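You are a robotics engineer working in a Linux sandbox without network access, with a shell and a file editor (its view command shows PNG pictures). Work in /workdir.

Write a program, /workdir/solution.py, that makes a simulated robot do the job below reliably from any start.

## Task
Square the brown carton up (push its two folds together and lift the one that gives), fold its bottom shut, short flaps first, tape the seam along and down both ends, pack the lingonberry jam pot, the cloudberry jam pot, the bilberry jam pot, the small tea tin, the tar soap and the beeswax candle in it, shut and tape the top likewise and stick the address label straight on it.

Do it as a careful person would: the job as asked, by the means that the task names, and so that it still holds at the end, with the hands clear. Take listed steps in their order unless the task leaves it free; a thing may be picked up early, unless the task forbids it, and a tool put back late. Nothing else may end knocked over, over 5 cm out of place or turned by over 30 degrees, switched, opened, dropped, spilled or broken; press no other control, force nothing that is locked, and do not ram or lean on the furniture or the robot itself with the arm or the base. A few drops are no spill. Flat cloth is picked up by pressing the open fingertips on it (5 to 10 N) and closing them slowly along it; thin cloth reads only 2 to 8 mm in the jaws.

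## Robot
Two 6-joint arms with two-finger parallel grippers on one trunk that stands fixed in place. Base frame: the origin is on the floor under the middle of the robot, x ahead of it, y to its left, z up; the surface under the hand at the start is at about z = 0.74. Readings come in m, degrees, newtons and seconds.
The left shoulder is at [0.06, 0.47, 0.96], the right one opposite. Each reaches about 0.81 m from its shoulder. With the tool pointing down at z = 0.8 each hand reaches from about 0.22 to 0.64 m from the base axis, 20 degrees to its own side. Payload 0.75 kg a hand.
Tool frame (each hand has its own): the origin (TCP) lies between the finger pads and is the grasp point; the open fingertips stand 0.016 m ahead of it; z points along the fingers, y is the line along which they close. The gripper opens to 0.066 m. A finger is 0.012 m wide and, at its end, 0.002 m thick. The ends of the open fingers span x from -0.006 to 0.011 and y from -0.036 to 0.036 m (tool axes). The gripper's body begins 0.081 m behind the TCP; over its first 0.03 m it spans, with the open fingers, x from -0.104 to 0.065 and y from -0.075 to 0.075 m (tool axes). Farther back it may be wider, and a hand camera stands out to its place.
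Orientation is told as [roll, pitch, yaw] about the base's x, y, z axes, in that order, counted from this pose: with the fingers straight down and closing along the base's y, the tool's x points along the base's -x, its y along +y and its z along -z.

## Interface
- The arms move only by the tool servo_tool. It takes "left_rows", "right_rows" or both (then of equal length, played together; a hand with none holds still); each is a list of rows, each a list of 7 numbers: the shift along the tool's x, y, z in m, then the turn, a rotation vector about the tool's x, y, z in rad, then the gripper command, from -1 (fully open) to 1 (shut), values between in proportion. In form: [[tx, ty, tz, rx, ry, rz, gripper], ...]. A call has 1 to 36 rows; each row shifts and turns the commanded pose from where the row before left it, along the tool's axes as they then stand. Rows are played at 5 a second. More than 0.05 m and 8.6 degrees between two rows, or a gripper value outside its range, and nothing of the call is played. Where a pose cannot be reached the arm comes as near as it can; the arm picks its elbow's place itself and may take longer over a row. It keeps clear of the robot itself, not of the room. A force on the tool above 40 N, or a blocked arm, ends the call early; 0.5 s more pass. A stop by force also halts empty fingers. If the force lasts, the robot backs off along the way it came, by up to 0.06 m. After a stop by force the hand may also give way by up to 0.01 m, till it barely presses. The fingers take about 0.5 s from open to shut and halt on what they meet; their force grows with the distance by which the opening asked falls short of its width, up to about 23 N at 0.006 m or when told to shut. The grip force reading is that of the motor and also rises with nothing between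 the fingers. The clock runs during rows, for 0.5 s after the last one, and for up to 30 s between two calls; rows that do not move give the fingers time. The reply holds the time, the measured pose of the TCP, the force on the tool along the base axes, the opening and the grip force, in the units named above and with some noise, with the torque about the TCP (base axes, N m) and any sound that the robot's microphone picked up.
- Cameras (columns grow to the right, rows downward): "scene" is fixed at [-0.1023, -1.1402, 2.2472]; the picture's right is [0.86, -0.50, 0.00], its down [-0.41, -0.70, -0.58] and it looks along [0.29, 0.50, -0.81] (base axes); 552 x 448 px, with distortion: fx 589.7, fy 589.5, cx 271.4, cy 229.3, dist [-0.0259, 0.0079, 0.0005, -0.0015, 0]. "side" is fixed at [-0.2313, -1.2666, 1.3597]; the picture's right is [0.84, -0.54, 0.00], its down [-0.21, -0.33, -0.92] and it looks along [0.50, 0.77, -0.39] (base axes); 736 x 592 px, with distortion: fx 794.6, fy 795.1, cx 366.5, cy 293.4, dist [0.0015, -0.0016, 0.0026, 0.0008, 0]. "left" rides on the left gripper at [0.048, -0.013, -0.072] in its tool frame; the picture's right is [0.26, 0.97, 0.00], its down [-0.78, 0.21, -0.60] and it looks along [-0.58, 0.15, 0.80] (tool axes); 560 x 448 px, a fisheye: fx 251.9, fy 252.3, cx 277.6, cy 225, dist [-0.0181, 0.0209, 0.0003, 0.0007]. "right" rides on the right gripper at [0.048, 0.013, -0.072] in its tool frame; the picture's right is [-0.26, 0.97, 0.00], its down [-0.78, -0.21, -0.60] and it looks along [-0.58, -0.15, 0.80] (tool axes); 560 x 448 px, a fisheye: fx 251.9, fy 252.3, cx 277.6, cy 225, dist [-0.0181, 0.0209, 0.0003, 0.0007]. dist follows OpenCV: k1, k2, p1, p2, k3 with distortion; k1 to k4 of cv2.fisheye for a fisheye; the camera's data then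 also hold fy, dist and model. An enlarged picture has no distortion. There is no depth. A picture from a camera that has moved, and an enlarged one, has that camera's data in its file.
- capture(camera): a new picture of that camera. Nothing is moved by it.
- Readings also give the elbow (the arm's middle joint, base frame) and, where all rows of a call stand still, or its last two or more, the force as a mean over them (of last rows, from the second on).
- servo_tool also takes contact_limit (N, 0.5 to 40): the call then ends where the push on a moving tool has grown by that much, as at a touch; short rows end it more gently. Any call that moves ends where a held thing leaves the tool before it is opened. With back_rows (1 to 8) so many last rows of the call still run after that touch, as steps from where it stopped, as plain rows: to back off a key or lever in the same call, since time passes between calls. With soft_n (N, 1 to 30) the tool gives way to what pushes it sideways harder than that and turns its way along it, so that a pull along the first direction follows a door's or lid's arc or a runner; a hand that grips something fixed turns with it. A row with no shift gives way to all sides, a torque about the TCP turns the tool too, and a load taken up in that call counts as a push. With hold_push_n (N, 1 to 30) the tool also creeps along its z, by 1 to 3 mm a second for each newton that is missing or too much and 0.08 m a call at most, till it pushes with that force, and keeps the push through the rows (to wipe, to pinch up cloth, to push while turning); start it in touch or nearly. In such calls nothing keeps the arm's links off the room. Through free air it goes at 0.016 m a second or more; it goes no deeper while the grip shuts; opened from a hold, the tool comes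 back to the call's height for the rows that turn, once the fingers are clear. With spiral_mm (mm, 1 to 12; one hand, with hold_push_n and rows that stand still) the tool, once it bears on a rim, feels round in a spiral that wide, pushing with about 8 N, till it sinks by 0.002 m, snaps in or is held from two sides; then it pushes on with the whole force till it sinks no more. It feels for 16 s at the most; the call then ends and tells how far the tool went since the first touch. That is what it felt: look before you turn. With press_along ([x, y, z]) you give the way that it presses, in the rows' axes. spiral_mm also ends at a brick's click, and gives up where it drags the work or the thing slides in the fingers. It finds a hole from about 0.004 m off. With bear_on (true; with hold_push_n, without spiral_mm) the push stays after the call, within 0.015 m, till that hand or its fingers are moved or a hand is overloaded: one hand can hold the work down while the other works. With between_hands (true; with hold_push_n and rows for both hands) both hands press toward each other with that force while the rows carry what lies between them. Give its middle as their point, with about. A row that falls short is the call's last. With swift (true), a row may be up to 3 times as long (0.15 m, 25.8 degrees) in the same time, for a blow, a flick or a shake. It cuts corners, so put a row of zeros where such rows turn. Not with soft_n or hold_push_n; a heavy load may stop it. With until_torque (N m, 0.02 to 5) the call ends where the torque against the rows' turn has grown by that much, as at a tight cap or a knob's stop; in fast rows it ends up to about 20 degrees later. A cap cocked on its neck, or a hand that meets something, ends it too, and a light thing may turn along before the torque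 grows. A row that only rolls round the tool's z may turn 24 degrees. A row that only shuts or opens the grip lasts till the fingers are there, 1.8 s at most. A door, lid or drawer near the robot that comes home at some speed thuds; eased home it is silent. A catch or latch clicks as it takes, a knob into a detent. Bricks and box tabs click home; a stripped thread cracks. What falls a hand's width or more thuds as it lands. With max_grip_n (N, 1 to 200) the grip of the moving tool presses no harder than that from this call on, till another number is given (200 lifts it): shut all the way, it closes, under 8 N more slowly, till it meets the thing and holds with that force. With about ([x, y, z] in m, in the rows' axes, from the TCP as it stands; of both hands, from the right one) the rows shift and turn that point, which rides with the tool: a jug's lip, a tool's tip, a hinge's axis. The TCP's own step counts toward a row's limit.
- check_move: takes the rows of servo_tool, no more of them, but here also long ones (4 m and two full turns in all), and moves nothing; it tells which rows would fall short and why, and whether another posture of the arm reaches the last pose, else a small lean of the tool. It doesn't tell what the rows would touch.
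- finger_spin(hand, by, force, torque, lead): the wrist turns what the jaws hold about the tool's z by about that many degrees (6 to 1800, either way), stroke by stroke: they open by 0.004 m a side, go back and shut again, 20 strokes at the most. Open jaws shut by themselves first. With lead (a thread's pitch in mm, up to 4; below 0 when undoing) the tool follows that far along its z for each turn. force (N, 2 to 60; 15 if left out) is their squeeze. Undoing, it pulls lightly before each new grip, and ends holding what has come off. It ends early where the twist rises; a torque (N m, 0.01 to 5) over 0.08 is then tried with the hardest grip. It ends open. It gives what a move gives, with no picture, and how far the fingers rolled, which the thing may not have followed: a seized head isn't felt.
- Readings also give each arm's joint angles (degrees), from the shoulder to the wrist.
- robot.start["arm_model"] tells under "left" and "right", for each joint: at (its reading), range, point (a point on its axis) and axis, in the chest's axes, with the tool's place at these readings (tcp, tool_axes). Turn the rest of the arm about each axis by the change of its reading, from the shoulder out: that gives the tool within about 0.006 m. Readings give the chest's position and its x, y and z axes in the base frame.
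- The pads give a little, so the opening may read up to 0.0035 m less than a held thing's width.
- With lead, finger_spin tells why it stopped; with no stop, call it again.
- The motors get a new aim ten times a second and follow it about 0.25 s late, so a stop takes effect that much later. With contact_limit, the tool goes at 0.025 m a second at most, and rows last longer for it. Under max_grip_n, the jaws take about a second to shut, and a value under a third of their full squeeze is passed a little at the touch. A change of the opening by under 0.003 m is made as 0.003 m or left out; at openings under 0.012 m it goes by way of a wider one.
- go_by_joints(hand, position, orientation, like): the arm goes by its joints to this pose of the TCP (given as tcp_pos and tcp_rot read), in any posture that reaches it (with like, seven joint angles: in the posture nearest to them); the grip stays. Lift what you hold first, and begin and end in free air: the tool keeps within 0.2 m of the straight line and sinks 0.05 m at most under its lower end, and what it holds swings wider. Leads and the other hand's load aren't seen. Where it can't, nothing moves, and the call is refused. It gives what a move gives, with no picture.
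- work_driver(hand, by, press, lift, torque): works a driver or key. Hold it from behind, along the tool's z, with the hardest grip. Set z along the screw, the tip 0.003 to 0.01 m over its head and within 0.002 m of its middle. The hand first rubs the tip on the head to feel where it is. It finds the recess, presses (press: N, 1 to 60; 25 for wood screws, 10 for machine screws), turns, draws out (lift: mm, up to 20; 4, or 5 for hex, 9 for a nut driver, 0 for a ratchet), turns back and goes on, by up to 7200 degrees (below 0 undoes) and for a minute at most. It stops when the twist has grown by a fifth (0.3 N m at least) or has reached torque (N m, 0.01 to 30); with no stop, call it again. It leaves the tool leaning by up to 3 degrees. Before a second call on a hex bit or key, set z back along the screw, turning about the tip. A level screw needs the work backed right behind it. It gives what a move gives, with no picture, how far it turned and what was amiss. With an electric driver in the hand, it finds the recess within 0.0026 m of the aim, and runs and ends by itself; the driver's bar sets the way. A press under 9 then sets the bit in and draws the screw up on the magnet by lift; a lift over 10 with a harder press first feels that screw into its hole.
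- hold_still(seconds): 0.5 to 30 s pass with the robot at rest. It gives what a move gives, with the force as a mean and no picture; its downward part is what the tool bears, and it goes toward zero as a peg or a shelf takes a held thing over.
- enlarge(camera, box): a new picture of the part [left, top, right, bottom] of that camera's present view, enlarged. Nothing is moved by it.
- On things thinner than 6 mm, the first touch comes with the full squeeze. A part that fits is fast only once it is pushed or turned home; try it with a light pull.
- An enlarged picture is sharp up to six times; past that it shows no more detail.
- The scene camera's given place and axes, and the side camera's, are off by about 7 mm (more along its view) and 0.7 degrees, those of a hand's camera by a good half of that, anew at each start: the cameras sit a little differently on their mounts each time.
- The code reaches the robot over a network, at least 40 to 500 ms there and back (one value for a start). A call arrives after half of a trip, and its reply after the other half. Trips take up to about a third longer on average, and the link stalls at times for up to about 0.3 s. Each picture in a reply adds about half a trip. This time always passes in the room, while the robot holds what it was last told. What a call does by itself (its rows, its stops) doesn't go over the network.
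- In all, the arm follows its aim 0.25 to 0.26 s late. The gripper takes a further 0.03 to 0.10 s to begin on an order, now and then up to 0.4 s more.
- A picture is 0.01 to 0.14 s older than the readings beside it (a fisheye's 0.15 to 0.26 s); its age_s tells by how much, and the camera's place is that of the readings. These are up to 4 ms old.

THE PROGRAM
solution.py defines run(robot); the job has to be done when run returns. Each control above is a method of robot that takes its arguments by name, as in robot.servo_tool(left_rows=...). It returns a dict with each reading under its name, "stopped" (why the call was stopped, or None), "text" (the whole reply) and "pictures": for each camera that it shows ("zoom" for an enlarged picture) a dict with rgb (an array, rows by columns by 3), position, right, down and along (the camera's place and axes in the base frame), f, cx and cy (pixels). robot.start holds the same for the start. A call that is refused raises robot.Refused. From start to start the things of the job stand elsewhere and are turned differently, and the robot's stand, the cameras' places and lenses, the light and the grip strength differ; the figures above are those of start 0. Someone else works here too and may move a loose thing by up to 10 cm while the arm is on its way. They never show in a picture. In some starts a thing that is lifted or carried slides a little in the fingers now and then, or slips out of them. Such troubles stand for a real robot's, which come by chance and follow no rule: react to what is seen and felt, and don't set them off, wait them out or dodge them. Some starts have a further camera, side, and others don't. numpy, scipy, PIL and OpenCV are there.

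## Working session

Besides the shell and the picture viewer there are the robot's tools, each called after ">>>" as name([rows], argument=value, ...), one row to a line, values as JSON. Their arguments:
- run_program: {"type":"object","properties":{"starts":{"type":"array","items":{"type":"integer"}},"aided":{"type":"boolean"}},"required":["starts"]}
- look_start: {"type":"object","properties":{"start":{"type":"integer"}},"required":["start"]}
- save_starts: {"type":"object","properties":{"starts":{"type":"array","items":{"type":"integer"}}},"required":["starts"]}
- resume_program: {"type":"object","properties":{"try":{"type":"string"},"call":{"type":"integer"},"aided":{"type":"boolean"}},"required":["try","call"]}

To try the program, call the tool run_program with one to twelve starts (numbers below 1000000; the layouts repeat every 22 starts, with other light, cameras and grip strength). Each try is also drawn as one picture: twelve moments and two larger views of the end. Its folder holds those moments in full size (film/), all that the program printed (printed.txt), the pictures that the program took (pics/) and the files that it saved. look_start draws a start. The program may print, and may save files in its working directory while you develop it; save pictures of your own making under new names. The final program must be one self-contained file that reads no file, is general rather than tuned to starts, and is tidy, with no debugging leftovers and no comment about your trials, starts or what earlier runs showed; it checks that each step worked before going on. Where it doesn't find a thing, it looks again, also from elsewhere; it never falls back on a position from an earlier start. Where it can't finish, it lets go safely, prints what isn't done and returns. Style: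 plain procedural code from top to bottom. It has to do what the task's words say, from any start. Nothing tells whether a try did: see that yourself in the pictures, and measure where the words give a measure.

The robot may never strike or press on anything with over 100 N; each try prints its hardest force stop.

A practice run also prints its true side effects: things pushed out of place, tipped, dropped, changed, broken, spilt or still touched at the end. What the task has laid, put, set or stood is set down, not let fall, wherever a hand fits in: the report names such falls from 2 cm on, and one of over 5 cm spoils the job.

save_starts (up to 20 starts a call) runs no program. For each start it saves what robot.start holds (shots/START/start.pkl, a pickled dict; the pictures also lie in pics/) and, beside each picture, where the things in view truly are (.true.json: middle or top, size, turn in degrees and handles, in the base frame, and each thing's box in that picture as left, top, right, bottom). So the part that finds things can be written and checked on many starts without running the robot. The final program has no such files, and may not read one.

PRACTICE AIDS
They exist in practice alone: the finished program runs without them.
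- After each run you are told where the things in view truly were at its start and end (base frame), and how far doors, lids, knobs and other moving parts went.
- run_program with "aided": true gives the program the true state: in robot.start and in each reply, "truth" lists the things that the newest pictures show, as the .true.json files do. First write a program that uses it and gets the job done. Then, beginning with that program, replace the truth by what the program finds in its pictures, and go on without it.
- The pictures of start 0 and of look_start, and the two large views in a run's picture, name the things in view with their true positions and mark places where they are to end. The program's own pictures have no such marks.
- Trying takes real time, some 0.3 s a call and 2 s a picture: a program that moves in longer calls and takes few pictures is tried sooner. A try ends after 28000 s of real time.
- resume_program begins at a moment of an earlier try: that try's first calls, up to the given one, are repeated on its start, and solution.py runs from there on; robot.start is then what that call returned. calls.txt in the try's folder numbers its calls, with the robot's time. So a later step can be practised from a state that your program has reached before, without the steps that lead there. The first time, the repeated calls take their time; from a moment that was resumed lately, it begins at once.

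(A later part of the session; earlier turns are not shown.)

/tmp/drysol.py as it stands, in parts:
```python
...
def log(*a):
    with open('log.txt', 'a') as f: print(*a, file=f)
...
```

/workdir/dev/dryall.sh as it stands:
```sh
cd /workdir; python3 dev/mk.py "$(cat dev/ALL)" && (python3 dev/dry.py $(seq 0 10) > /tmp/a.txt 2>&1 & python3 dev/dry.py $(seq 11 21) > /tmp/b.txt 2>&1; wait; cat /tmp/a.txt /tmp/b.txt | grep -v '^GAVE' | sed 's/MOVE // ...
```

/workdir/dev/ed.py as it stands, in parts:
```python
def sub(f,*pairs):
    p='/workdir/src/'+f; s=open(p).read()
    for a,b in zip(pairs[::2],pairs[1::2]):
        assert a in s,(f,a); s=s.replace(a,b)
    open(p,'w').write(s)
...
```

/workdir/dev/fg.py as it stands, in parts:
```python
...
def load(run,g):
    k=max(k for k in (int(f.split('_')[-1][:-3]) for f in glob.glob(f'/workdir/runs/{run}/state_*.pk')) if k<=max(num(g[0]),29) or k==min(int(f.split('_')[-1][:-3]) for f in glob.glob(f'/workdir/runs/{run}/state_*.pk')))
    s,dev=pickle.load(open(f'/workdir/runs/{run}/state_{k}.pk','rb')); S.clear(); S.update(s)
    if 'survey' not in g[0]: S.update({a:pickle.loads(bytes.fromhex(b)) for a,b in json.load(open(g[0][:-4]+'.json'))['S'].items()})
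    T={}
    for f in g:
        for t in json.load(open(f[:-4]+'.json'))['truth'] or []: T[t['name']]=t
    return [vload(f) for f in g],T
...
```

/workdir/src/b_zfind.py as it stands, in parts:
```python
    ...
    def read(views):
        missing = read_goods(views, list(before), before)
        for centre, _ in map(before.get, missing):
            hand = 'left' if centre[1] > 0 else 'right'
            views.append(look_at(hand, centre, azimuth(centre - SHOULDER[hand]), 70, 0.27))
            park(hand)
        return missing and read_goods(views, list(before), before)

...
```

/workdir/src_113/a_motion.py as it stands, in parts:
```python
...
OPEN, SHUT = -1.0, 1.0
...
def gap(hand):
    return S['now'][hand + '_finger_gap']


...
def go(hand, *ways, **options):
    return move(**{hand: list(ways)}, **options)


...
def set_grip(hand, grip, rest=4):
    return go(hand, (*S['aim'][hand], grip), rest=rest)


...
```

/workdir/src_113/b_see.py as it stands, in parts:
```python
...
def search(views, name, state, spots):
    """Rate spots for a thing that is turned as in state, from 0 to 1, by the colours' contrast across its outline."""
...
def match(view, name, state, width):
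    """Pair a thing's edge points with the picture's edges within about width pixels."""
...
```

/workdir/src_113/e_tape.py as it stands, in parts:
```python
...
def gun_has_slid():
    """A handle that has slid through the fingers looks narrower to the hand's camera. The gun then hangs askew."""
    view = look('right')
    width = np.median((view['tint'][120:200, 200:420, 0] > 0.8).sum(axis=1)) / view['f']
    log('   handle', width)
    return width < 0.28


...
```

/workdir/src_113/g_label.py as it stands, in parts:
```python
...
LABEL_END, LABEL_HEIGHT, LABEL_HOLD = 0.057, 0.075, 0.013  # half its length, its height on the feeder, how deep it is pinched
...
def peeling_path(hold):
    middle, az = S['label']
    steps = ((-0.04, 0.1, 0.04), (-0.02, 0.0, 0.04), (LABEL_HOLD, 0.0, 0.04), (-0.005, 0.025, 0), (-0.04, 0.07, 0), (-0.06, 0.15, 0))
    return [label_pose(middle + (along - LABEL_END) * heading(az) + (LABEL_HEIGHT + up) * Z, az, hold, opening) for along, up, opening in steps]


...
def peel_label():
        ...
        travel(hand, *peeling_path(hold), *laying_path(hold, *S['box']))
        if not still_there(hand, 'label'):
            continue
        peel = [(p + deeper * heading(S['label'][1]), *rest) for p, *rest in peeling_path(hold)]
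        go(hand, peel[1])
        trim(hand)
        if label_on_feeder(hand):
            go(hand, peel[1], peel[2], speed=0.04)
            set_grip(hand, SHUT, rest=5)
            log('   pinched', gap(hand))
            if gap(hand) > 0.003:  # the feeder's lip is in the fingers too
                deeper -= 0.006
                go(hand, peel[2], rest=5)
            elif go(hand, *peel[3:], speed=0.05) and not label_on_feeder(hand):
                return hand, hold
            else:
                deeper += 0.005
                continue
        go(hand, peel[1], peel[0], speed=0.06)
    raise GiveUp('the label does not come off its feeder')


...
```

```bash
cd /workdir && sed -n '/==== *stick_label/,$p' runs/094_start34/log.txt | cut -c1-170 | head -24; python3 - <<'EOF'
import json,glob
for f in sorted(glob.glob('/workdir/runs/094_start34/p*stick_label*.json')):
    p=json.load(open(f))
    print(f[-28:],[(t['centre'],t.get('yaw')) for t in p['truth'] if 'label' in t['name'] or 'feed' in t['name']])
EOF
```

```text
====  stick_label 807 t1517 10:01:07
label plan ('left', (30, 0, 90))
[808] t1520 T park:1104 r p [ 0.357 -0.47   1.054] e [-3  0 -6] [0 1 0] b [0 0 0] F [-6  0 -5] gap 66 j [  3 -11 103  -7  90   0]
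[809] t1522 travel:306 l p [0.36  0.32  1.051] e [ 0  0 -9] [1 2 0] b [0 0 0] F [-1  2 -4] gap 40 j [-26  -3  95  -1  90 -28]
[810] t1525 T peel_label:2192 l p [0.54  0.134 0.915] e [-2  3 -8] [0 1 0] b [0 0 0] F [-6  7  2] gap 40 j [ -47   32   92 -101  -40  -18]
   label [0.66  0.13  0.033] 0.94
  ERR still_there label +5,-0,+0.0 cpu 0
[812] t1527 peel_label:2195 l p [0.564 0.136 0.815] e [-5  4 -8] [1 1 0] b [0 0 0] F [-6  6  4] gap 40 j [-44  46  88 -87 -37 -34]
   label [0.675 0.131 0.235] 0.76
  ERR still_there label +20,+1,+0.2 cpu 0
[814] t1530 peel_label:2200 l p [0.62  0.132 0.82 ] e [-1 -1 -3] [0 0 0] b [ 4 -3  7] F [-8  6  5] gap 40 j [-41  52  74 -94 -35 -22]
[815] t1532 peel_label:2201 l p [0.619 0.13  0.82 ] e [-1 -2 -3] [0 0 0] b [ 4 -3  7] F [-13   9   7] gap 9 j [-41  52  74 -94 -35 -22]
[816] !! ['stopped in row 9 (left hand): the force on the tool passed its limit at 40 N (the readings are from after the stop); the commanded pose is now the mea']
[816] t1535 peel_label:2202 l p [0.587 0.148 0.822] e [0 0 0] [0 0 0] b [0 0 0] F [-12   8   4] gap 9 j [-42  47  83 -95 -37 -22]
   label left on feeder 0.1571148904663744
[818] t1541 stick_label:2213 l p [ 0.361 -0.09   0.928] e [1 0 6] [ 0 -1  0] b [0 0 0] F [-1 -2  4] gap 0 j [ -76   49   57 -117  -64   -7]
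  @820 bt=90 K=92 ft=90 lb=90 lt=90 L=88 rt=90 [0.401, -0.022, 0.79] -7.0 90
   LABEL [0.397, -0.08, 0.896] -85.0 42 [0.857, 0.935] True
[821] t1545 stick_label:2216 l p [ 0.343 -0.088  0.859] e [4 0 0] [0 0 0] b [-1  0 -5] F [ 0 -2  4] gap 0 j [ -78   54   61 -113  -63  -17]
[822] t1547 press_down:247 l p [ 0.342 -0.089  0.857] e [ 3 -1 -2] [-1 -1  0] b [-1  0 -5] F [-2  8  6] gap 0 j [ -78   55   61 -113  -63  -18]
  @824 bt=90 K=92 ft=90 lb=90 lt=90 L=88 rt=90 [0.401, -0.022, 0.79] -7.0 90
   LABEL [0.388, -0.08, 0.852] -84.0 6 [0.839, 0.864] True
[825] t1550 stick_label:2220 l p [ 0.342 -0.088  0.855] e [ 3  0 -8] [ 0 -1  0] b [-1  0 -5] F [ 1 -3  1] gap 12 j [ -78   55   61 -113  -63  -17]
[826] t1552 stick_label:2221 l p [ 0.304 -0.082  0.855] e [ 10   2 -12] [ 1 -1  0] b [-1  0 -5] F [  4 -15  -2] gap 12 j [ -82   52   66 -113  -66  -21]
4/p811_stick_label_left.json [([0.655, 0.13, 0.815], -90.0), ([0.681, 0.13, 0.777], -90.0)]
4/p813_stick_label_left.json [([0.655, 0.13, 0.815], -90.0), ([0.681, 0.13, 0.777], -90.0)]
4/p817_stick_label_left.json [([0.615, 0.146, 0.841], -93.0), ([0.651, 0.141, 0.777], -97.0)]
4/p819_stick_label_left.json [([0.397, -0.08, 0.896], -85.0)]
/p820_stick_label_scene.json [([0.397, -0.08, 0.896], -85.0)]
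4/p823_stick_label_left.json [([0.388, -0.08, 0.852], -84.0)]
/p824_stick_label_scene.json [([0.388, -0.08, 0.852], -84.0)]
/p844_stick_label_scene.json [([0.386, -0.078, 0.84], -83.0)]
/p848_stick_label_right.json [([0.386, -0.078, 0.84], -83.0)]
```

```bash
cd /workdir && python3 - <<'EOF'
import glob,re,json,os
import numpy as np
for d in sorted(glob.glob('/workdir/runs/099_start*')+glob.glob('/workdir/runs/1[01]*_start*')):
    try: L=open(d+'/log.txt').read().split('\n')
    except: continue
    for i,l in enumerate(L):
        if 'pinched' in l:
            def P(s):
                m=re.search(r'p \[(.*?)\] e \[(.*?)\].*F \[(.*?)\]',s); return [np.array(x.split(),float) for x in m.groups()]
            a,b=P(L[i-2]),P(L[i-1]); plan=[x for x in L[:i] if x.startswith('label plan')][-1]
            n=int(re.match(r'\[(\d+)',L[i-1])[1]); f=[g for g in glob.glob(d+'/p*stick_label*.json') if int(os.path.basename(g).split('_')[0][1:])<n]
            f=max(f,key=lambda g:int(os.path.basename(g).split('_')[0][1:])); T={t['name']:t for t in json.load(open(f))['truth']}
            c=T['address label']['centre']; pitch=int(re.search(r'\((\d+),',plan)[1])
            print(os.path.basename(d),plan[11:],'gap %.1f'%(1000*float(l.split()[1])),'depth %.0f'%(1000*(a[0][0]+0.016*np.cos(np.radians(pitch))-c[0]+0.057)),'tipz %.0f'%(1000*(a[0][2]-0.016*np.sin(np.radians(pitch))-0.815)),'dz %.0f dFz %.0f'%(1000*(b[0][2]-a[0][2]),b[2][2]-a[2][2]))
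            break
EOF
```

```text
099_start66 ('right', (38, 0, 90)) gap 0.0 depth 13 tipz -3 dz 14 dFz 9
099_start67 ('right', (30, 0, -90)) gap 0.0 depth 18 tipz -1 dz 10 dFz 6
099_start71 ('right', (38, 0, 90)) gap 0.0 depth 18 tipz -1 dz 10 dFz 6
099_start74 ('right', (38, 0, -90)) gap 0.0 depth 18 tipz -2 dz 10 dFz 4
099_start77 ('left', (30, 0, 90)) gap 2.2 depth 10 tipz -1 dz 2 dFz 5
099_start79 ('right', (38, 20, 90)) gap 0.5 depth 16 tipz -3 dz 12 dFz 9
100_start68 ('right', (38, 0, 90)) gap 6.0 depth 15 tipz -3 dz 3 dFz 7
100_start70 ('left', (38, 0, 90)) gap 0.0 depth 18 tipz -3 dz 15 dFz 8
100_start80 ('left', (30, 0, 90)) gap 0.0 depth 17 tipz -1 dz 10 dFz 7
100_start81 ('right', (38, 0, 90)) gap 0.0 depth 15 tipz -1 dz 12 dFz 7
100_start82 ('left', (30, 35, 90)) gap 0.2 depth 18 tipz -3 dz 7 dFz 1
100_start83 ('left', (30, 35, 90)) gap 0.7 depth 15 tipz -4 dz 10 dFz 5
100_start85 ('left', (30, 35, 90)) gap 0.0 depth 24 tipz -5 dz 11 dFz 6
100_start86 ('right', (38, 0, 90)) gap 0.0 depth 18 tipz -2 dz 13 dFz 6
101_start87 ('right', (30, 0, 90)) gap 0.2 depth 15 tipz -2 dz 10 dFz 5
101_start88 ('right', (30, 0, 90)) gap 0.0 depth 14 tipz -2 dz 9 dFz 5
101_start89 ('right', (38, 0, -90)) gap 0.0 depth 17 tipz -2 dz 13 dFz 6
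101_start91 ('right', (30, 0, -90)) gap 1.9 depth 17 tipz -3 dz 7 dFz 4
101_start93 ('right', (38, -20, -90)) gap 0.1 depth 17 tipz -3 dz 12 dFz 6
101_start94 ('left', (30, 0, 90)) gap 0.2 depth 14 tipz -1 dz 10 dFz 8
101_start95 ('right', (38, 0, -90)) gap 1.6 depth 19 tipz -2 dz 8 dFz 8
101_start96 ('right', (38, 0, -90)) gap 0.0 depth 22 tipz -3 dz 10 dFz 6
102_start100 ('left', (30, 0, 90)) gap 0.0 depth 13 tipz -2 dz 10 dFz 8
102_start102 ('left', (30, 0, 90)) gap 0.0 depth 17 tipz -2 dz 11 dFz 8
102_start103 ('right', (30, 0, 90)) gap 0.0 depth 12 tipz -1 dz 8 dFz 4
102_start84 ('left', (30, 0, 90)) gap 0.3 depth 13 tipz -2 dz 11 dFz 6
102_start92 ('left', (38, 0, 90)) gap 0.1 depth 16 tipz -3 dz 14 dFz 9
102_start97 ('left', (30, 20, 90)) gap 0.0 depth 14 tipz -4 dz 11 dFz 5
102_start98 ('right', (38, 20, 90)) gap 0.0 depth 16 tipz -3 dz 11 dFz 7
114_start104 ('left', (30, 35, 90)) gap 0.3 depth 17 tipz -3 dz 9 dFz 3
114_start105 ('left', (30, 35, 90)) gap 0.2 depth 15 tipz -2 dz 8 dFz 5
114_start106 ('left', (30, 0, 90)) gap 4.2 depth 12 tipz -2 dz 3 dFz 5
114_start107 ('left', (30, 35, 90)) gap 0.0 depth 20 tipz -3 dz 10 dFz 3
114_start108 ('right', (38, 0, 90)) gap 3.5 depth 18 tipz -3 dz 5 dFz 7
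114_start110 ('right', (38, 0, 90)) gap 4.8 depth 17 tipz -3 dz 4 dFz 4
114_start111 ('right', (38, 0, -90)) gap 0.0 depth 18 tipz -2 dz 13 dFz 6
114_start112 ('right', (38, 0, 90)) gap 0.0 depth 17 tipz 0 dz 11 dFz 8
```

```bash
cd /workdir && cat > /tmp/e1.py <<'EOF'
exec(open('/workdir/dev/ed.py').read())
sub('g_label.py',"""    steps = ((-0.04, 0.1, 0.04), (-0.02, 0.0, 0.04), (LABEL_HOLD, 0.0, 0.04), (-0.005, 0.025, 0), (-0.04, 0.07, 0), (-0.06, 0.15, 0))
""","""    steps = ((-0.04, 0.1, 0.04), (-0.02, 0.0, 0.04), (LABEL_HOLD, 0.0, 0.04), (LABEL_HOLD + 0.001, 0.012, 0),
             (-0.005, 0.032, 0), (-0.04, 0.07, 0), (-0.06, 0.15, 0))
""",
"""            set_grip(hand, SHUT, rest=5)
            log('   pinched', gap(hand))
            if gap(hand) > 0.003:  # the feeder's lip is in the fingers too
""","""            go(hand, peel[3], rest=6)  # rising as they shut, the slanted fingers bend the stiff end up
            log('   pinched', gap(hand))
            if gap(hand) > 0.0075:  # the feeder's lip is in the fingers too
""","elif go(hand, *peel[3:], speed=0.05)","elif go(hand, *peel[4:], speed=0.05)")
sub('e_tape.py','return width < 0.28','return width < 0.255')
EOF
python3 /tmp/e1.py; grep -n "def grip_for" -A3 src/a_motion.py; sed -n '/^def packing_places\|^def plan_packing/,/^def choose_places/p' src/c_goods.py; bash dev/lg.sh 114_start105 '==== *pack' | cut -c1-170 | grep -v "^ detour" | head -90
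```

```text
75:def grip_for(gap):
76-    return float(np.clip(1 - gap / 0.033, OPEN, SHUT))
77-
78-
def plan_packing(name, centre, az, least_ease):
    """The right hand's path that takes a good into its slot. The hand rolls to reach into the corners."""
    c, box_az = S['box']
    e, f = axes_of(box_az)
    along, across = SLOTS[name]
    tilt, hold = (28, 0.03) if lies(name) else (12, GOODS[name][0] - 0.003)  # the lean lifts the hand's camera over the flaps
    level = pointing(box_az + 90 * across, 90 - tilt)
    R = turn(f, -20 * along) @ level
    slot = c + 0.048 * along * e + 0.034 * across * f + (0.022 + 0.94 * hold if along else 0.013 + hold) * Z
    entry = slot * vec(1, 1, 0) - 0.008 * across * f - 0.008 * along * e + (TABLE + LOW + FLAP + 0.025 + hold) * Z
    for _, first in grasps('right', name, centre, az, tilt, hold)[:8]:
        top = hover(first, (entry[2] - first[0][2]) * 0.98)[:2]
        a0 = azimuth(first[1][:, 1]) - 90
        for swing in sorted(wrap(box_az + 90 * across - a0) + vec(0, -360, 360), key=abs)[:2]:
            way = [(top[0] + s * (entry - top[0]), pointing(a0 + s * swing, 90 - tilt)) for s in (0.25, 0.5, 0.75, 1)]
            path = [first, raised(first, 0.03), top, *way, (entry, R), (entry * vec(1, 1, 0) + (slot[2] + 0.03) * Z, R), (slot, R)]
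            if best_posture('right', [first, *(raised(pose, 0.02) for pose in path[1:-2]), *path[-2:]])[0] > least_ease:
                return path
    return None


def lower_into_box(name, entry, above, slot):
    """Set the held good down in its slot, or a little beside it where something is in the way."""
    for aside in np.outer((0, -0.012, 0.012, 0), heading(S['box'][1])) * (SLOTS[name][0] or 1):
        trim('right', free=Z)
        go('right', (above[0] + aside, above[1]), speed=0.1)
        if tool('right')[0][2] < above[0][2] + 0.03:
            trim('right')
            go('right', (slot[0] + aside, slot[1]), speed=0.05)
        if tool('right')[0][2] < slot[0][2] + 0.02:
            return
        log('   blocked in the box', name)
        go('right', raised(S['aim']['right'], 0.04), entry, speed=0.1)
    go('right', slot, speed=0.04, contact_limit=20)


def pack_good(name, path):
    grasp = pick_up('right', name, path)
    if grasp and carry('right', name, grasp, [raised(grasp, 0.03), *path[2:-2]]):
        lower_into_box(name, *path[-3:])
        set_grip('right', grip_for(GOODS[name][1] + 0.01), rest=3)
        peek(LOW)
        go('right', raised(S['aim']['right'], 0.03), raised(path[-3], 0.02), speed=0.1)
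        del S['goods'][name]
        find_box(['right'])


def plan_handing(name, least_ease):
    """A way to set a good down where the right hand can take it into the box."""
    spots = free_spots(name, [block(*S['box'], LONG + 0.05, SHORT + 0.08, 0, 1)])
    x = max(0.36, S['table'][0] + 0.09)
    handy = sorted((vec(x, -0.01), vec(x, -0.75)), key=lambda place: abs(place[1] - S['goods'][name][0][1]))
    spots = spots[np.concatenate([np.argsort(np.linalg.norm(spots[:, :2] - place, axis=1))[:360:15] for place in handy])]
    return plan_shift(name, spots, lambda centre, az: plan_packing(name, centre, az, least_ease + 1) is not None, min(least_ease, 1))


def try_packing(name):
    """Pack a good, with ever less easy postures, and move it first where it must be."""
    leaning = [flap for flap in FLAPS if S['flaps'][flap] > 14]
    if leaning:
        splay_flaps(leaning)
        find_box(**ALL_OPEN)
    for least_ease in (7, 7, 4, 4, 1, 1, 1, 1, -3, -3, -3, -3):
        if name not in S['goods']:
            return
        path = plan_packing(name, *S['goods'][name], least_ease)
        plan = None if path else plan_handing(name, least_ease)
        if path:
            pack_good(name, path)
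        elif plan:
            shift_good(name, plan)
        elif least_ease == 1:
            nudge(name)


def pack():
    bring_box(*S['packing place'])
    for name in 2 * list(GOODS):  # one that is hemmed in gets a second turn
        if name in S['goods']:
            try_packing(name)
    if S['goods']:
        raise GiveUp('not packed: ' + ', '.join(S['goods']))


def choose_places():
==== pack 462 t862 06:10:45
[463] t868 T slide_box:2235 r p [.335 -.27 .967] e [-4 -3 -5] [-1 1 0] F [-6 -4 0] gap 66
[464] t869 slide_box:2236 r p [.338 -.268 .941] e [-2 -1 -1] [0 0 0] F [1 0 3] gap 66
[465] t871 slide_box:2238 r p [.339 -.267 .843] e [-1 0 1] [0 0 0] F [1 0 4] gap 66
[466] t873 slide_box:2240 r p [.339 -.267 .842] e [-1 0 0] [0 0 0] F [2 1 8] gap 3
[467] t875 slide_box:2241 r p [.366 -.32 .841] e [-2 7 -1] [0 0 1] F [6 6 6] gap 3
[468] t876 slide_box:2243 r p [.367 -.323 .841] e [0 3 -1] [0 0 1] F [4 5 3] gap 3
[469] t878 slide_box:2244 r p [.368 -.33 .84] e [0 -4 -2] [0 0 -1] F [5 2 1] gap 40
[470] t880 lift_off:1420 r p [.366 -.332 .961] e [-1 -6 -11] [-1 2 -1] F [0 -1 -6] gap 40
[471] t882 T look_at:905 l p [.224 -.096 1.084] e [-3 1 -11] [2 1 0] F [-3 14 -5] gap 66
[473] t883 travel:306 r p [.367 -.332 .962] e [0 -5 -10] [-1 1 -1] F [2 1 -5] gap 66
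[474] t884 T look_at:905 r p [.247 -.366 1.12] e [1 0 -2] [0 1 0] F [3 3 4] gap 66
[476] t887 T park:1124 l p [.362 .318 1.052] e [2 -2 -8] [1 1 0] F [8 -4 2] gap 66
 box [.369 -.245 -.665 92.322 1.766 -1.963 1.614 6.543] .92
 ERR find_box -2,+0,+0.3 tilt 90 f-2/0 n7/0 l2/-0 r2/2 at [.369 -.245] -1 cpu 4
[477] t910 T pick_up:1145 r p [.608 -.537 .929] e [-5 2 -9] [0 2 0] F [-11 2 0] gap 66
[478] t912 pick_up:1146 r p [.62 -.541 .854] e [-2 3 -5] [0 1 0] F [2 1 4] gap 66
 good lingonberry jam pot [.632 -.55 -31.234] .74
 ERR find_good ling +1,-4 TILT 90 cpu 0
[480] t913 pick_up:1153 r p [.625 -.546 .804] e [-2 1 -5] [0 1 0] F [1 0 3] gap 66
[481] t914 pick_up:1155 r p [.629 -.548 .766] e [-3 2 -3] [0 1 0] F [2 0 2] gap 66
[482] t916 pick_up:1156 r p [.629 -.548 .766] e [-2 2 -4] [0 1 0] F [-9 1 2] gap 47
[483] t919 carry:1168 r p [.627 -.551 .88] e [-4 -1 -14] [0 2 0] F [2 -1 -7] gap 47
[484] t923 carry:1170 r p [.343 -.737 .809] e [0 0 20] [0 -1 0] F [0 -1 4] gap 47
[485] t924 shift_good:1190 r p [.343 -.737 .773] e [0 1 4] [0 0 0] F [-1 0 7] gap 47
[486] t926 back_off:1133 r p [.343 -.737 .772] e [1 0 3] [0 0 0] F [0 -1 4] gap 66
[487] t928 back_off:1134 r p [.33 -.732 .851] e [-1 6 -8] [1 1 0] F [0 -1 -6] gap 66
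 good lingonberry jam pot [.345 -.739 -.611] .75
 ERR find_good ling -2,+0 TILT 90 cpu 0
[489] t929 back_off:1136 r p [.323 -.734 .932] e [2 4 -6] [1 1 0] F [0 0 -6] gap 66
[490] t930 T pick_up:1145 r p [.302 -.737 .927] e [-1 2 -8] [1 1 1] F [4 -8 0] gap 66
[491] t932 pick_up:1146 r p [.321 -.738 .856] e [-2 1 -1] [0 0 0] F [-1 -1 4] gap 66
 good lingonberry jam pot [.347 -.739 .026] .78
 ERR find_good ling -0,+0 TILT 90 cpu 0
[493] t933 pick_up:1153 r p [.333 -.735 .804] e [-4 4 -5] [1 1 0] F [-3 4 3] gap 66
[494] t935 pick_up:1155 r p [.345 -.737 .768] e [-1 2 -2] [0 0 0] F [-3 5 4] gap 66
[495] t937 pick_up:1156 r p [.346 -.738 .768] e [0 1 -2] [0 0 0] F [-5 6 5] gap 47
[496] t938 carry:1168 r p [.345 -.736 .801] e [-2 3 1] [1 1 0] F [2 -1 -8] gap 47
[497] t945 carry:1170 r p [.412 -.276 .972] e [3 -4 3] [-2 1 0] F [8 8 -2] gap 47
[498] t947 lower_into_box:1320 r p [.409 -.273 .835] e [0 -2 15] [1 -1 0] F [0 2 2] gap 47
[499] t949 lower_into_box:1323 r p [.413 -.279 .794] e [-3 0 4] [0 0 1] F [-7 -4 11] gap 47
[500] t950 pack_good:1335 r p [.414 -.279 .794] e [-2 0 4] [0 0 1] F [-5 -1 10] gap 58
[501] t953 pack_good:1337 r p [.407 -.272 .978] e [-1 -1 -11] [-1 1 0] F [0 0 -6] gap 58
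[503] t954 travel:306 r p [.408 -.272 .979] e [-1 0 -10] [-1 1 0] F [4 4 -3] gap 66
[504] t957 T look_at:905 r p [.247 -.365 1.119] e [0 -1 -2] [0 1 0] F [2 0 5] gap 66
 box [.373 -.245 -.984 93.245 4.892 -2.254 -2.374 5.95] .97
 ERR find_box +2,+0,-1.0 tilt 90 f-2/0 n6/0 l-2/-0 r5/2 at [.373 -.245] -1 cpu 4
[506] t963 T pick_up:1145 r p [.419 -.73 .962] e [-3 4 -7] [1 1 0] F [-8 4 0] gap 66
[507] t964 pick_up:1146 r p [.42 -.74 .888] e [0 3 -2] [0 1 0] F [1 0 4] gap 66
 good cloudberry jam pot [.412 -.753 45.] .87
 ERR find_good clou -7,-0 cpu 0
[509] t966 pick_up:1153 r p [.414 -.747 .837] e [0 2 -2] [1 0 0] F [2 -1 5] gap 66
[510] t967 pick_up:1155 r p [.411 -.753 .799] e [-1 1 -1] [0 0 0] F [2 0 4] gap 66
[511] t969 pick_up:1156 r p [.411 -.752 .799] e [-1 1 -1] [0 0 0] F [3 -1 6] gap 47
[512] t970 carry:1168 r p [.405 -.75 .825] e [-8 3 -5] [1 2 0] F [0 0 -8] gap 47
[513] t977 carry:1170 r p [.335 -.274 1.01] e [2 -3 11] [-2 -1 0] F [-8 -6 -5] gap 47
[514] t980 lower_into_box:1320 r p [.333 -.271 .861] e [1 -1 13] [0 0 0] F [1 2 2] gap 47
[515] t981 lower_into_box:1323 r p [.325 -.277 .822] e [1 1 3] [0 0 0] F [2 2 3] gap 47
[516] t983 pack_good:1335 r p [.325 -.277 .821] e [1 1 3] [0 0 0] F [1 1 2] gap 58
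[517] t986 pack_good:1337 r p [.333 -.271 1.014] e [0 -1 -5] [-1 1 0] F [-2 -1 -5] gap 58
[519] t987 travel:306 r p [.333 -.271 1.014] e [1 -1 -5] [-1 1 0] F [0 1 -4] gap 66
[520] t990 T look_at:905 r p [.25 -.364 1.119] e [0 -1 -2] [0 1 0] F [2 1 5] gap 66
 box [.372 -.244 -.933 92.921 4.115 -3.239 -2.935 6.226] .96
 ERR find_box +1,+1,+0.1 tilt 90 f-3/0 n6/0 l-3/-0 r4/2 at [.372 -.244] -1 cpu 4
[522] t995 T pick_up:1145 r p [.588 -.396 .961] e [-4 0 -8] [0 1 0] F [-14 0 -3] gap 66
[523] t997 pick_up:1146 r p [.594 -.391 .885] e [-2 -2 -4] [0 1 0] F [2 0 4] gap 66
 good bilberry jam pot [.603 -.379 .] .87
 ERR find_good bilb +4,-2 cpu 0
[525] t998 pick_up:1153 r p [.599 -.384 .835] e [-2 -1 -5] [0 1 0] F [4 0 3] gap 66
[526] t999 pick_up:1155 r p [.602 -.379 .799] e [-1 0 -1] [0 0 0] F [2 0 4] gap 66
[527] t1001 pick_up:1156 r p [.602 -.378 .798] e [-1 0 -2] [0 0 0] F [-6 -1 4] gap 47
[528] t1003 carry:1168 r p [.595 -.379 .819] e [-8 0 -11] [0 3 0] F [1 -1 -8] gap 47
[529] t1008 carry:1170 r p [.417 -.218 1.007] e [4 0 8] [-1 0 0] F [9 7 -1] gap 45
[530] t1010 lower_into_box:1320 r p [.411 -.22 .866] e [-1 -1 17] [0 -1 0] F [2 1 3] gap 45
[531] t1012 lower_into_box:1323 r p [.416 -.214 .818] e [-5 -3 -1] [0 0 0] F [-5 -4 1] gap 45
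[532] t1014 pack_good:1335 r p [.418 -.213 .819] e [-3 -2 1] [0 0 0] F [-5 -3 1] gap 58
[533] t1017 pack_good:1337 r p [.41 -.218 1.008] e [-2 1 -11] [0 1 0] F [0 0 -5] gap 58
[535] t1018 travel:306 r p [.411 -.218 1.008] e [-2 1 -11] [0 1 0] F [1 2 -6] gap 66
[536] t1019 T look_at:905 r p [.251 -.363 1.12] e [1 0 -1] [0 0 0] F [3 2 3] gap 66
 box [.369 -.244 -1.762 93.041 3.79 -2.699 -2.86 6.387] .96
 ERR find_box -2,+1,-.8 tilt 90 f-3/0 n6/0 l-3/-0 r4/2 at [.369 -.244] -2 cpu 4
[538] t1025 T pick_up:1145 r p [.568 -.459 .966] e [-4 2 -8] [0 1 1] F [-12 0 -2] gap 66
[539] t1026 pick_up:1146 r p [.572 -.468 .892] e [-2 1 -2] [0 1 0] F [2 1 3] gap 66
 good small tea tin [.574 -.481 .] .85
 ERR find_good smal -1,-5 cpu 0
[541] t1028 pick_up:1153 r p [.571 -.476 .842] e [-1 2 -2] [0 1 0] F [2 1 4] gap 66
[542] t1029 pick_up:1155 r p [.573 -.481 .804] e [0 0 -1] [0 0 0] F [3 0 4] gap 66
[543] t1031 pick_up:1156 r p [.573 -.481 .804] e [-1 0 -1] [0 0 0] F [-7 0 3] gap 48
[544] t1033 carry:1168 r p [.567 -.482 .828] e [-7 -1 -7] [0 2 0] F [1 1 -6] gap 48
[545] t1040 carry:1170 r p [.332 -.22 1.014] e [2 -3 10] [-1 -1 0] F [-8 -4 -5] gap 48
```

```bash
cd /workdir && sed -n '/==== *clear_work_area/,/==== *square_up/p' runs/114_start105/log.txt | cut -c1-170 | grep -n -B12 -A8 -m1 -E "TILT|left the tool|lost" | cut -d- -f2- | head -50; sed -n '/^def pick_up/,/^def nudge/p' src/c_goods.py
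```

```text
[67] t126 back_off:1133 r p [ 0.575 -0.481  0.795] e [-2  2 -1] [1 0 0] b [1 2 6] F [0 0 2] gap 66 j [-2 43 75  4 62 57]
[68] t128 back_off:1134 r p [ 0.571 -0.482  0.869] e [ -6   1 -17] [0 2 0] b [1 2 6] F [ 2 -1 -6] gap 66 j [-2 37 70  3 74 58]
   good small tea tin [  0.575  -0.481 -60.   ] 0.89
  ERR find_good smal -0,-5 cpu 0
[70] t130 back_off:1136 r p [ 0.575 -0.48   0.949] e [ -2   3 -17] [0 2 0] b [1 2 6] F [ 1  0 -6] gap 66 j [-2 35 59  3 88 58]
[71] t132 T pick_up:1145 r p [ 0.357 -0.019  0.939] e [ -2  -1 -19] [-2  2  0] b [0 0 0] F [ 8 13  1] gap 66 j [56 28 73  4 66 -5]
[72] t133 pick_up:1146 r p [ 0.363 -0.011  0.876] e [-1 -1 -3] [-1  0  0] b [0 0 0] F [1 2 4] gap 66 j [56 33 77  4 55 -5]
   good lingonberry jam pot [0.377 0.    0.   ] 0.9
  ERR find_good ling +8,+1 cpu 0
[74] t134 pick_up:1153 r p [ 0.371 -0.008  0.822] e [-3 -3 -7] [-1  1  0] b [0 0 0] F [-3 -3  2] gap 66 j [55 39 78  5 49 -6]
[75] t136 pick_up:1155 r p [ 0.375 -0.003  0.787] e [-2 -3 -2] [-1  0  0] b [3 3 6] F [-6 -9  3] gap 66 j [55 44 77  4 45 -6]
[76] t138 pick_up:1156 r p [ 0.376 -0.002  0.787] e [-1 -2 -2] [0 0 0] b [3 3 6] F [-5 -6  3] gap 47 j [55 44 77  5 45 -6]
56:[77] !! ['stopped in row 8 (right hand): the held thing left the tool; the commanded pose is now the measured one']
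[77] t140 carry:1168 r p [ 0.371 -0.002  0.907] e [0 0 0] [0 0 0] b [0 0 0] F [3 5 2] gap 0 j [56 34 69  4 64 -4]
[78] t143 carry:1178 r p [ 0.371 -0.002  0.907] e [0 0 0] [0 0 0] b [0 0 0] F [3 4 1] gap 66 j [56 34 69  4 64 -4]
[79] t144 carry:1179 r p [ 0.372 -0.01   0.947] e [ 1  1 -9] [-1  0  0] b [0 0 0] F [ 9 14  2] gap 66 j [55 31 68  4 68 -5]
[80] t146 back_off:1133 r p [ 0.372 -0.01   0.947] e [ 1  1 -9] [-1  0  0] b [0 0 0] F [ 9 13  1] gap 66 j [55 30 68  4 67 -5]
[81] t147 back_off:1134 r p [ 0.373 -0.008  0.886] e [1 2 7] [1 0 0] b [0 0 0] F [1 2 3] gap 66 j [55 33 76  4 55 -6]
   good lingonberry jam pot [ 0.412 -0.038  0.   ] 0.27
  ERR find_good ling -43,+43 TILT 90 cpu 0
[83] t149 back_off:1136 r p [ 0.365 -0.02   0.946] e [ -1  -1 -12] [-1  1  0] b [0 0 0] F [ 0  1 -6] gap 66 j [55 28 72  4 66 -5]
def pick_up(hand, name, path):
    """Look at a good from close by and grip it. Gives the pose in which it is held, if it is."""
    park('left' if hand == 'right' else 'right')
    (before, before_az), (p, R) = S['goods'][name], path[0]
    travel(hand, hover(path[0]), *path)
    go(hand, hover(path[0], 0.09))
    if not find_good(hand, name):
        go(hand, hover(path[0]))
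        find_goods()
        return None
    centre, az = S['goods'][name]
    pose = (p + centre - before, turn(Z, wrap(az - before_az, 180) * lies(name)) @ R)
    go(hand, hover(pose, 0.04))
    trim(hand)
    if go(hand, pose, speed=0.08) and tool(hand)[0][2] < pose[0][2] + 0.009:
        set_grip(hand, SHUT, rest=5)
        if holding(hand, name):
            if name == SOAP:  # the jaws may have rolled it onto its edge, or off it
                S['toppled'] = S['toppled'] | {SOAP} if gap(hand) < 0.034 else S['toppled'] - {SOAP}
            return pose
    back_off(hand, name, pose)
    return None


def carry(hand, name, grasp, path):
    """Carry a gripped good along a path. Tells whether it got there; if not, it is on the table again."""
    S['bias'][hand][2] += 0.012  # a rising hand falls well short
    if go(hand, path[0], speed=0.1) and holding(hand, name):
        trim(hand, gain=0.4)
        if go(hand, *path[1:], speed=0.14) and holding(hand, name):
            return True
    if holding(hand, name):
        shift(hand, 0.03 * Z)
        go(hand, raised(grasp, tool(hand)[0][2] - grasp[0][2]), raised(grasp, 0.02), speed=0.1)
        trim(hand)
        go(hand, grasp, speed=0.05)
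    else:
        set_grip(hand, OPEN, rest=8)
        go(hand, raised(S['aim'][hand], 0.04), raised(hover(grasp, 0.09), max(0, tool(hand)[0][2] - grasp[0][2] - 0.04)))
    back_off(hand, name, grasp)
    return False


def shift_good(name, plan):
    """Try to set a good down at another spot on the table."""
    hand, path = plan
    grasp, put = pick_up(hand, name, path), path[-1]
    if grasp and carry(hand, name, grasp, [*path[1:-1], raised(put, 0.02)]):
        trim(hand)
        go(hand, put, speed=0.05)
        S['goods'][name] = (put[0] * vec(1, 1, 0) + TABLE * Z, azimuth(put[1][:, 1]) - 90)
        back_off(hand, name, put)


def plan_nudge(name):
    """A hand and a path that push a good into the open, and where it gets to. A fallen can is pushed along itself."""
    (centre, az), blocks, plans = S['goods'][name], obstacles(but=name), []
    ways = az + (vec(0, 180) if name in S['toppled'] else np.arange(0, 360, 90 if name == SOAP else 30))
    for way, length in grid(ways, (0.05, 0.08, 0.11)):
        track = centre + np.outer(np.linspace(0, length, 9), heading(way))
        room = clearance(track, blocks)
        if room.min() < min(0.026, room[0]) - 0.004 or room[-1] < room[0] + 0.015 or table_margin(track[-1:])[0] < 0.06:
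            continue
        half = 0.04 if lies(name) and abs(wrap(way - az, 180)) < 45 else 0.03
        steps = ((-0.02, 0.14), (-0.02, 0.012), (length / 3, 0.012), (length / 1.5, 0.012), (length, 0.012), (length - 0.02, 0.03))
        for R in (pointing(*turned) for turned in grid(range(0, 360, 20), (85, 70, 55, 42))):
            path = [tip_at(centre + (s - half) * heading(way) + up * Z, R, SHUT) for s, up in steps]
            low_touch = R[:, 2] @ heading(way) > (0 if lies(name) else 0.45)  # a can that is pushed high up falls over
            free = min(room_for(pose, blocks) for pose in path) if low_touch else 0
            plans += [(min(room[-1], 0.09) + 2 * min(free, 0.025) - 0.2 * length, hand, path, track[-1])
                      for hand in HANDS if free > 0.008 and best_posture(hand, path)[0] > 1]
    return max(plans, key=lambda plan: plan[0])[1:] if plans else None


def nudge(name):
```

```bash
cd /workdir && bash dev/dryall.sh 2>&1 | tail -24 | cut -c1-150; PEEK= python3 dev/mk.py "$(cat dev/ALL)"; rm -rf src_115; cp -r src src_115
```

```text
0 cpu 9 M8 P2 | label plan None | label plan ('right', (38, 0, 90)) |  661 t1386
1 cpu 7 M8 P1 | label plan None | label plan ('right', (38, 0, -90)) |  630 t1343
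2 cpu 12 M8 P3 | label plan None | label plan ('right', (38, 0, 90)) |  693 t1429 06:59:20 | NEAR fix r place_carton 11 | NEAR fix r lift_tube
3 cpu 6 M7 P1 | label plan None | label plan ('right', (38, 0, -90)) |  619 t1317
4 cpu 7 M8 P2 | label plan ('right', (38, -20, 90)) |  652 t1352 06:59:33 | NEAR fix r lift_tube
5 cpu 7 M7 P2 | label plan None | label plan ('right', (38, 0, 90)) |  648 t1364 06:59:40 | NEAR fix r lift_tube
6 cpu 6 M7 P2 | label plan ('left', (30, 0, 90)) |  648 t1348
7 cpu 7 M6 P2 | label plan None | label plan ('right', (38, 0, -90)) |  628 t1327
8 cpu 9 M9 P2 | label plan None | label plan ('right', (38, 0, -90)) |  669 t1391
9 cpu 6 M7 P1 | label plan ('left', (38, 20, 90)) |  615 t1293
10 cpu 8 M7 P2 | label plan None | label plan ('right', (38, 20, 90)) |  647 t1361 07:00:16 | NEAR fix r place_carton
11 cpu 8 M8 P1 | label plan ('left', (38, 0, 90)) |  627 t1294
12 cpu 7 M8 P2 | label plan ('left', (30, 0, 90)) |  658 t1361
13 cpu 7 M9 P2 | label plan None | label plan ('right', (38, 20, 90)) |  671 t1412
14 cpu 7 M7 P1 | label plan ('left', (38, 0, 90)) |  618 t1301
15 cpu 7 M7 P2 | label plan None | label plan ('right', (38, 0, 90)) |  652 t1360
16 cpu 6 M8 P2 | label plan ('left', (30, 35, 90)) |  654 t1363 06:59:34 | E r pick_up -2 | E r carry -2
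17 cpu 6 M7 P2 | label plan ('left', (38, 35, 90)) |  644 t1343
18 cpu 7 M8 P1 | label plan ('left', (30, 0, 90)) |  631 t1329
19 cpu 9 M7 P2 | label plan ('left', (30, 35, 90)) |  645 t1354 06:59:56 | NEAR fix r place_carton
20 cpu 7 M8 P2 | label plan None | label plan ('right', (38, 0, 90)) |  665 t1371 07:00:03 | NEAR small r place_carton 0 | NEAR fix r lift_tube
21 cpu 7 M8 P1 | label plan None | label plan ('right', (38, 0, 90)) |  637 t1359
```

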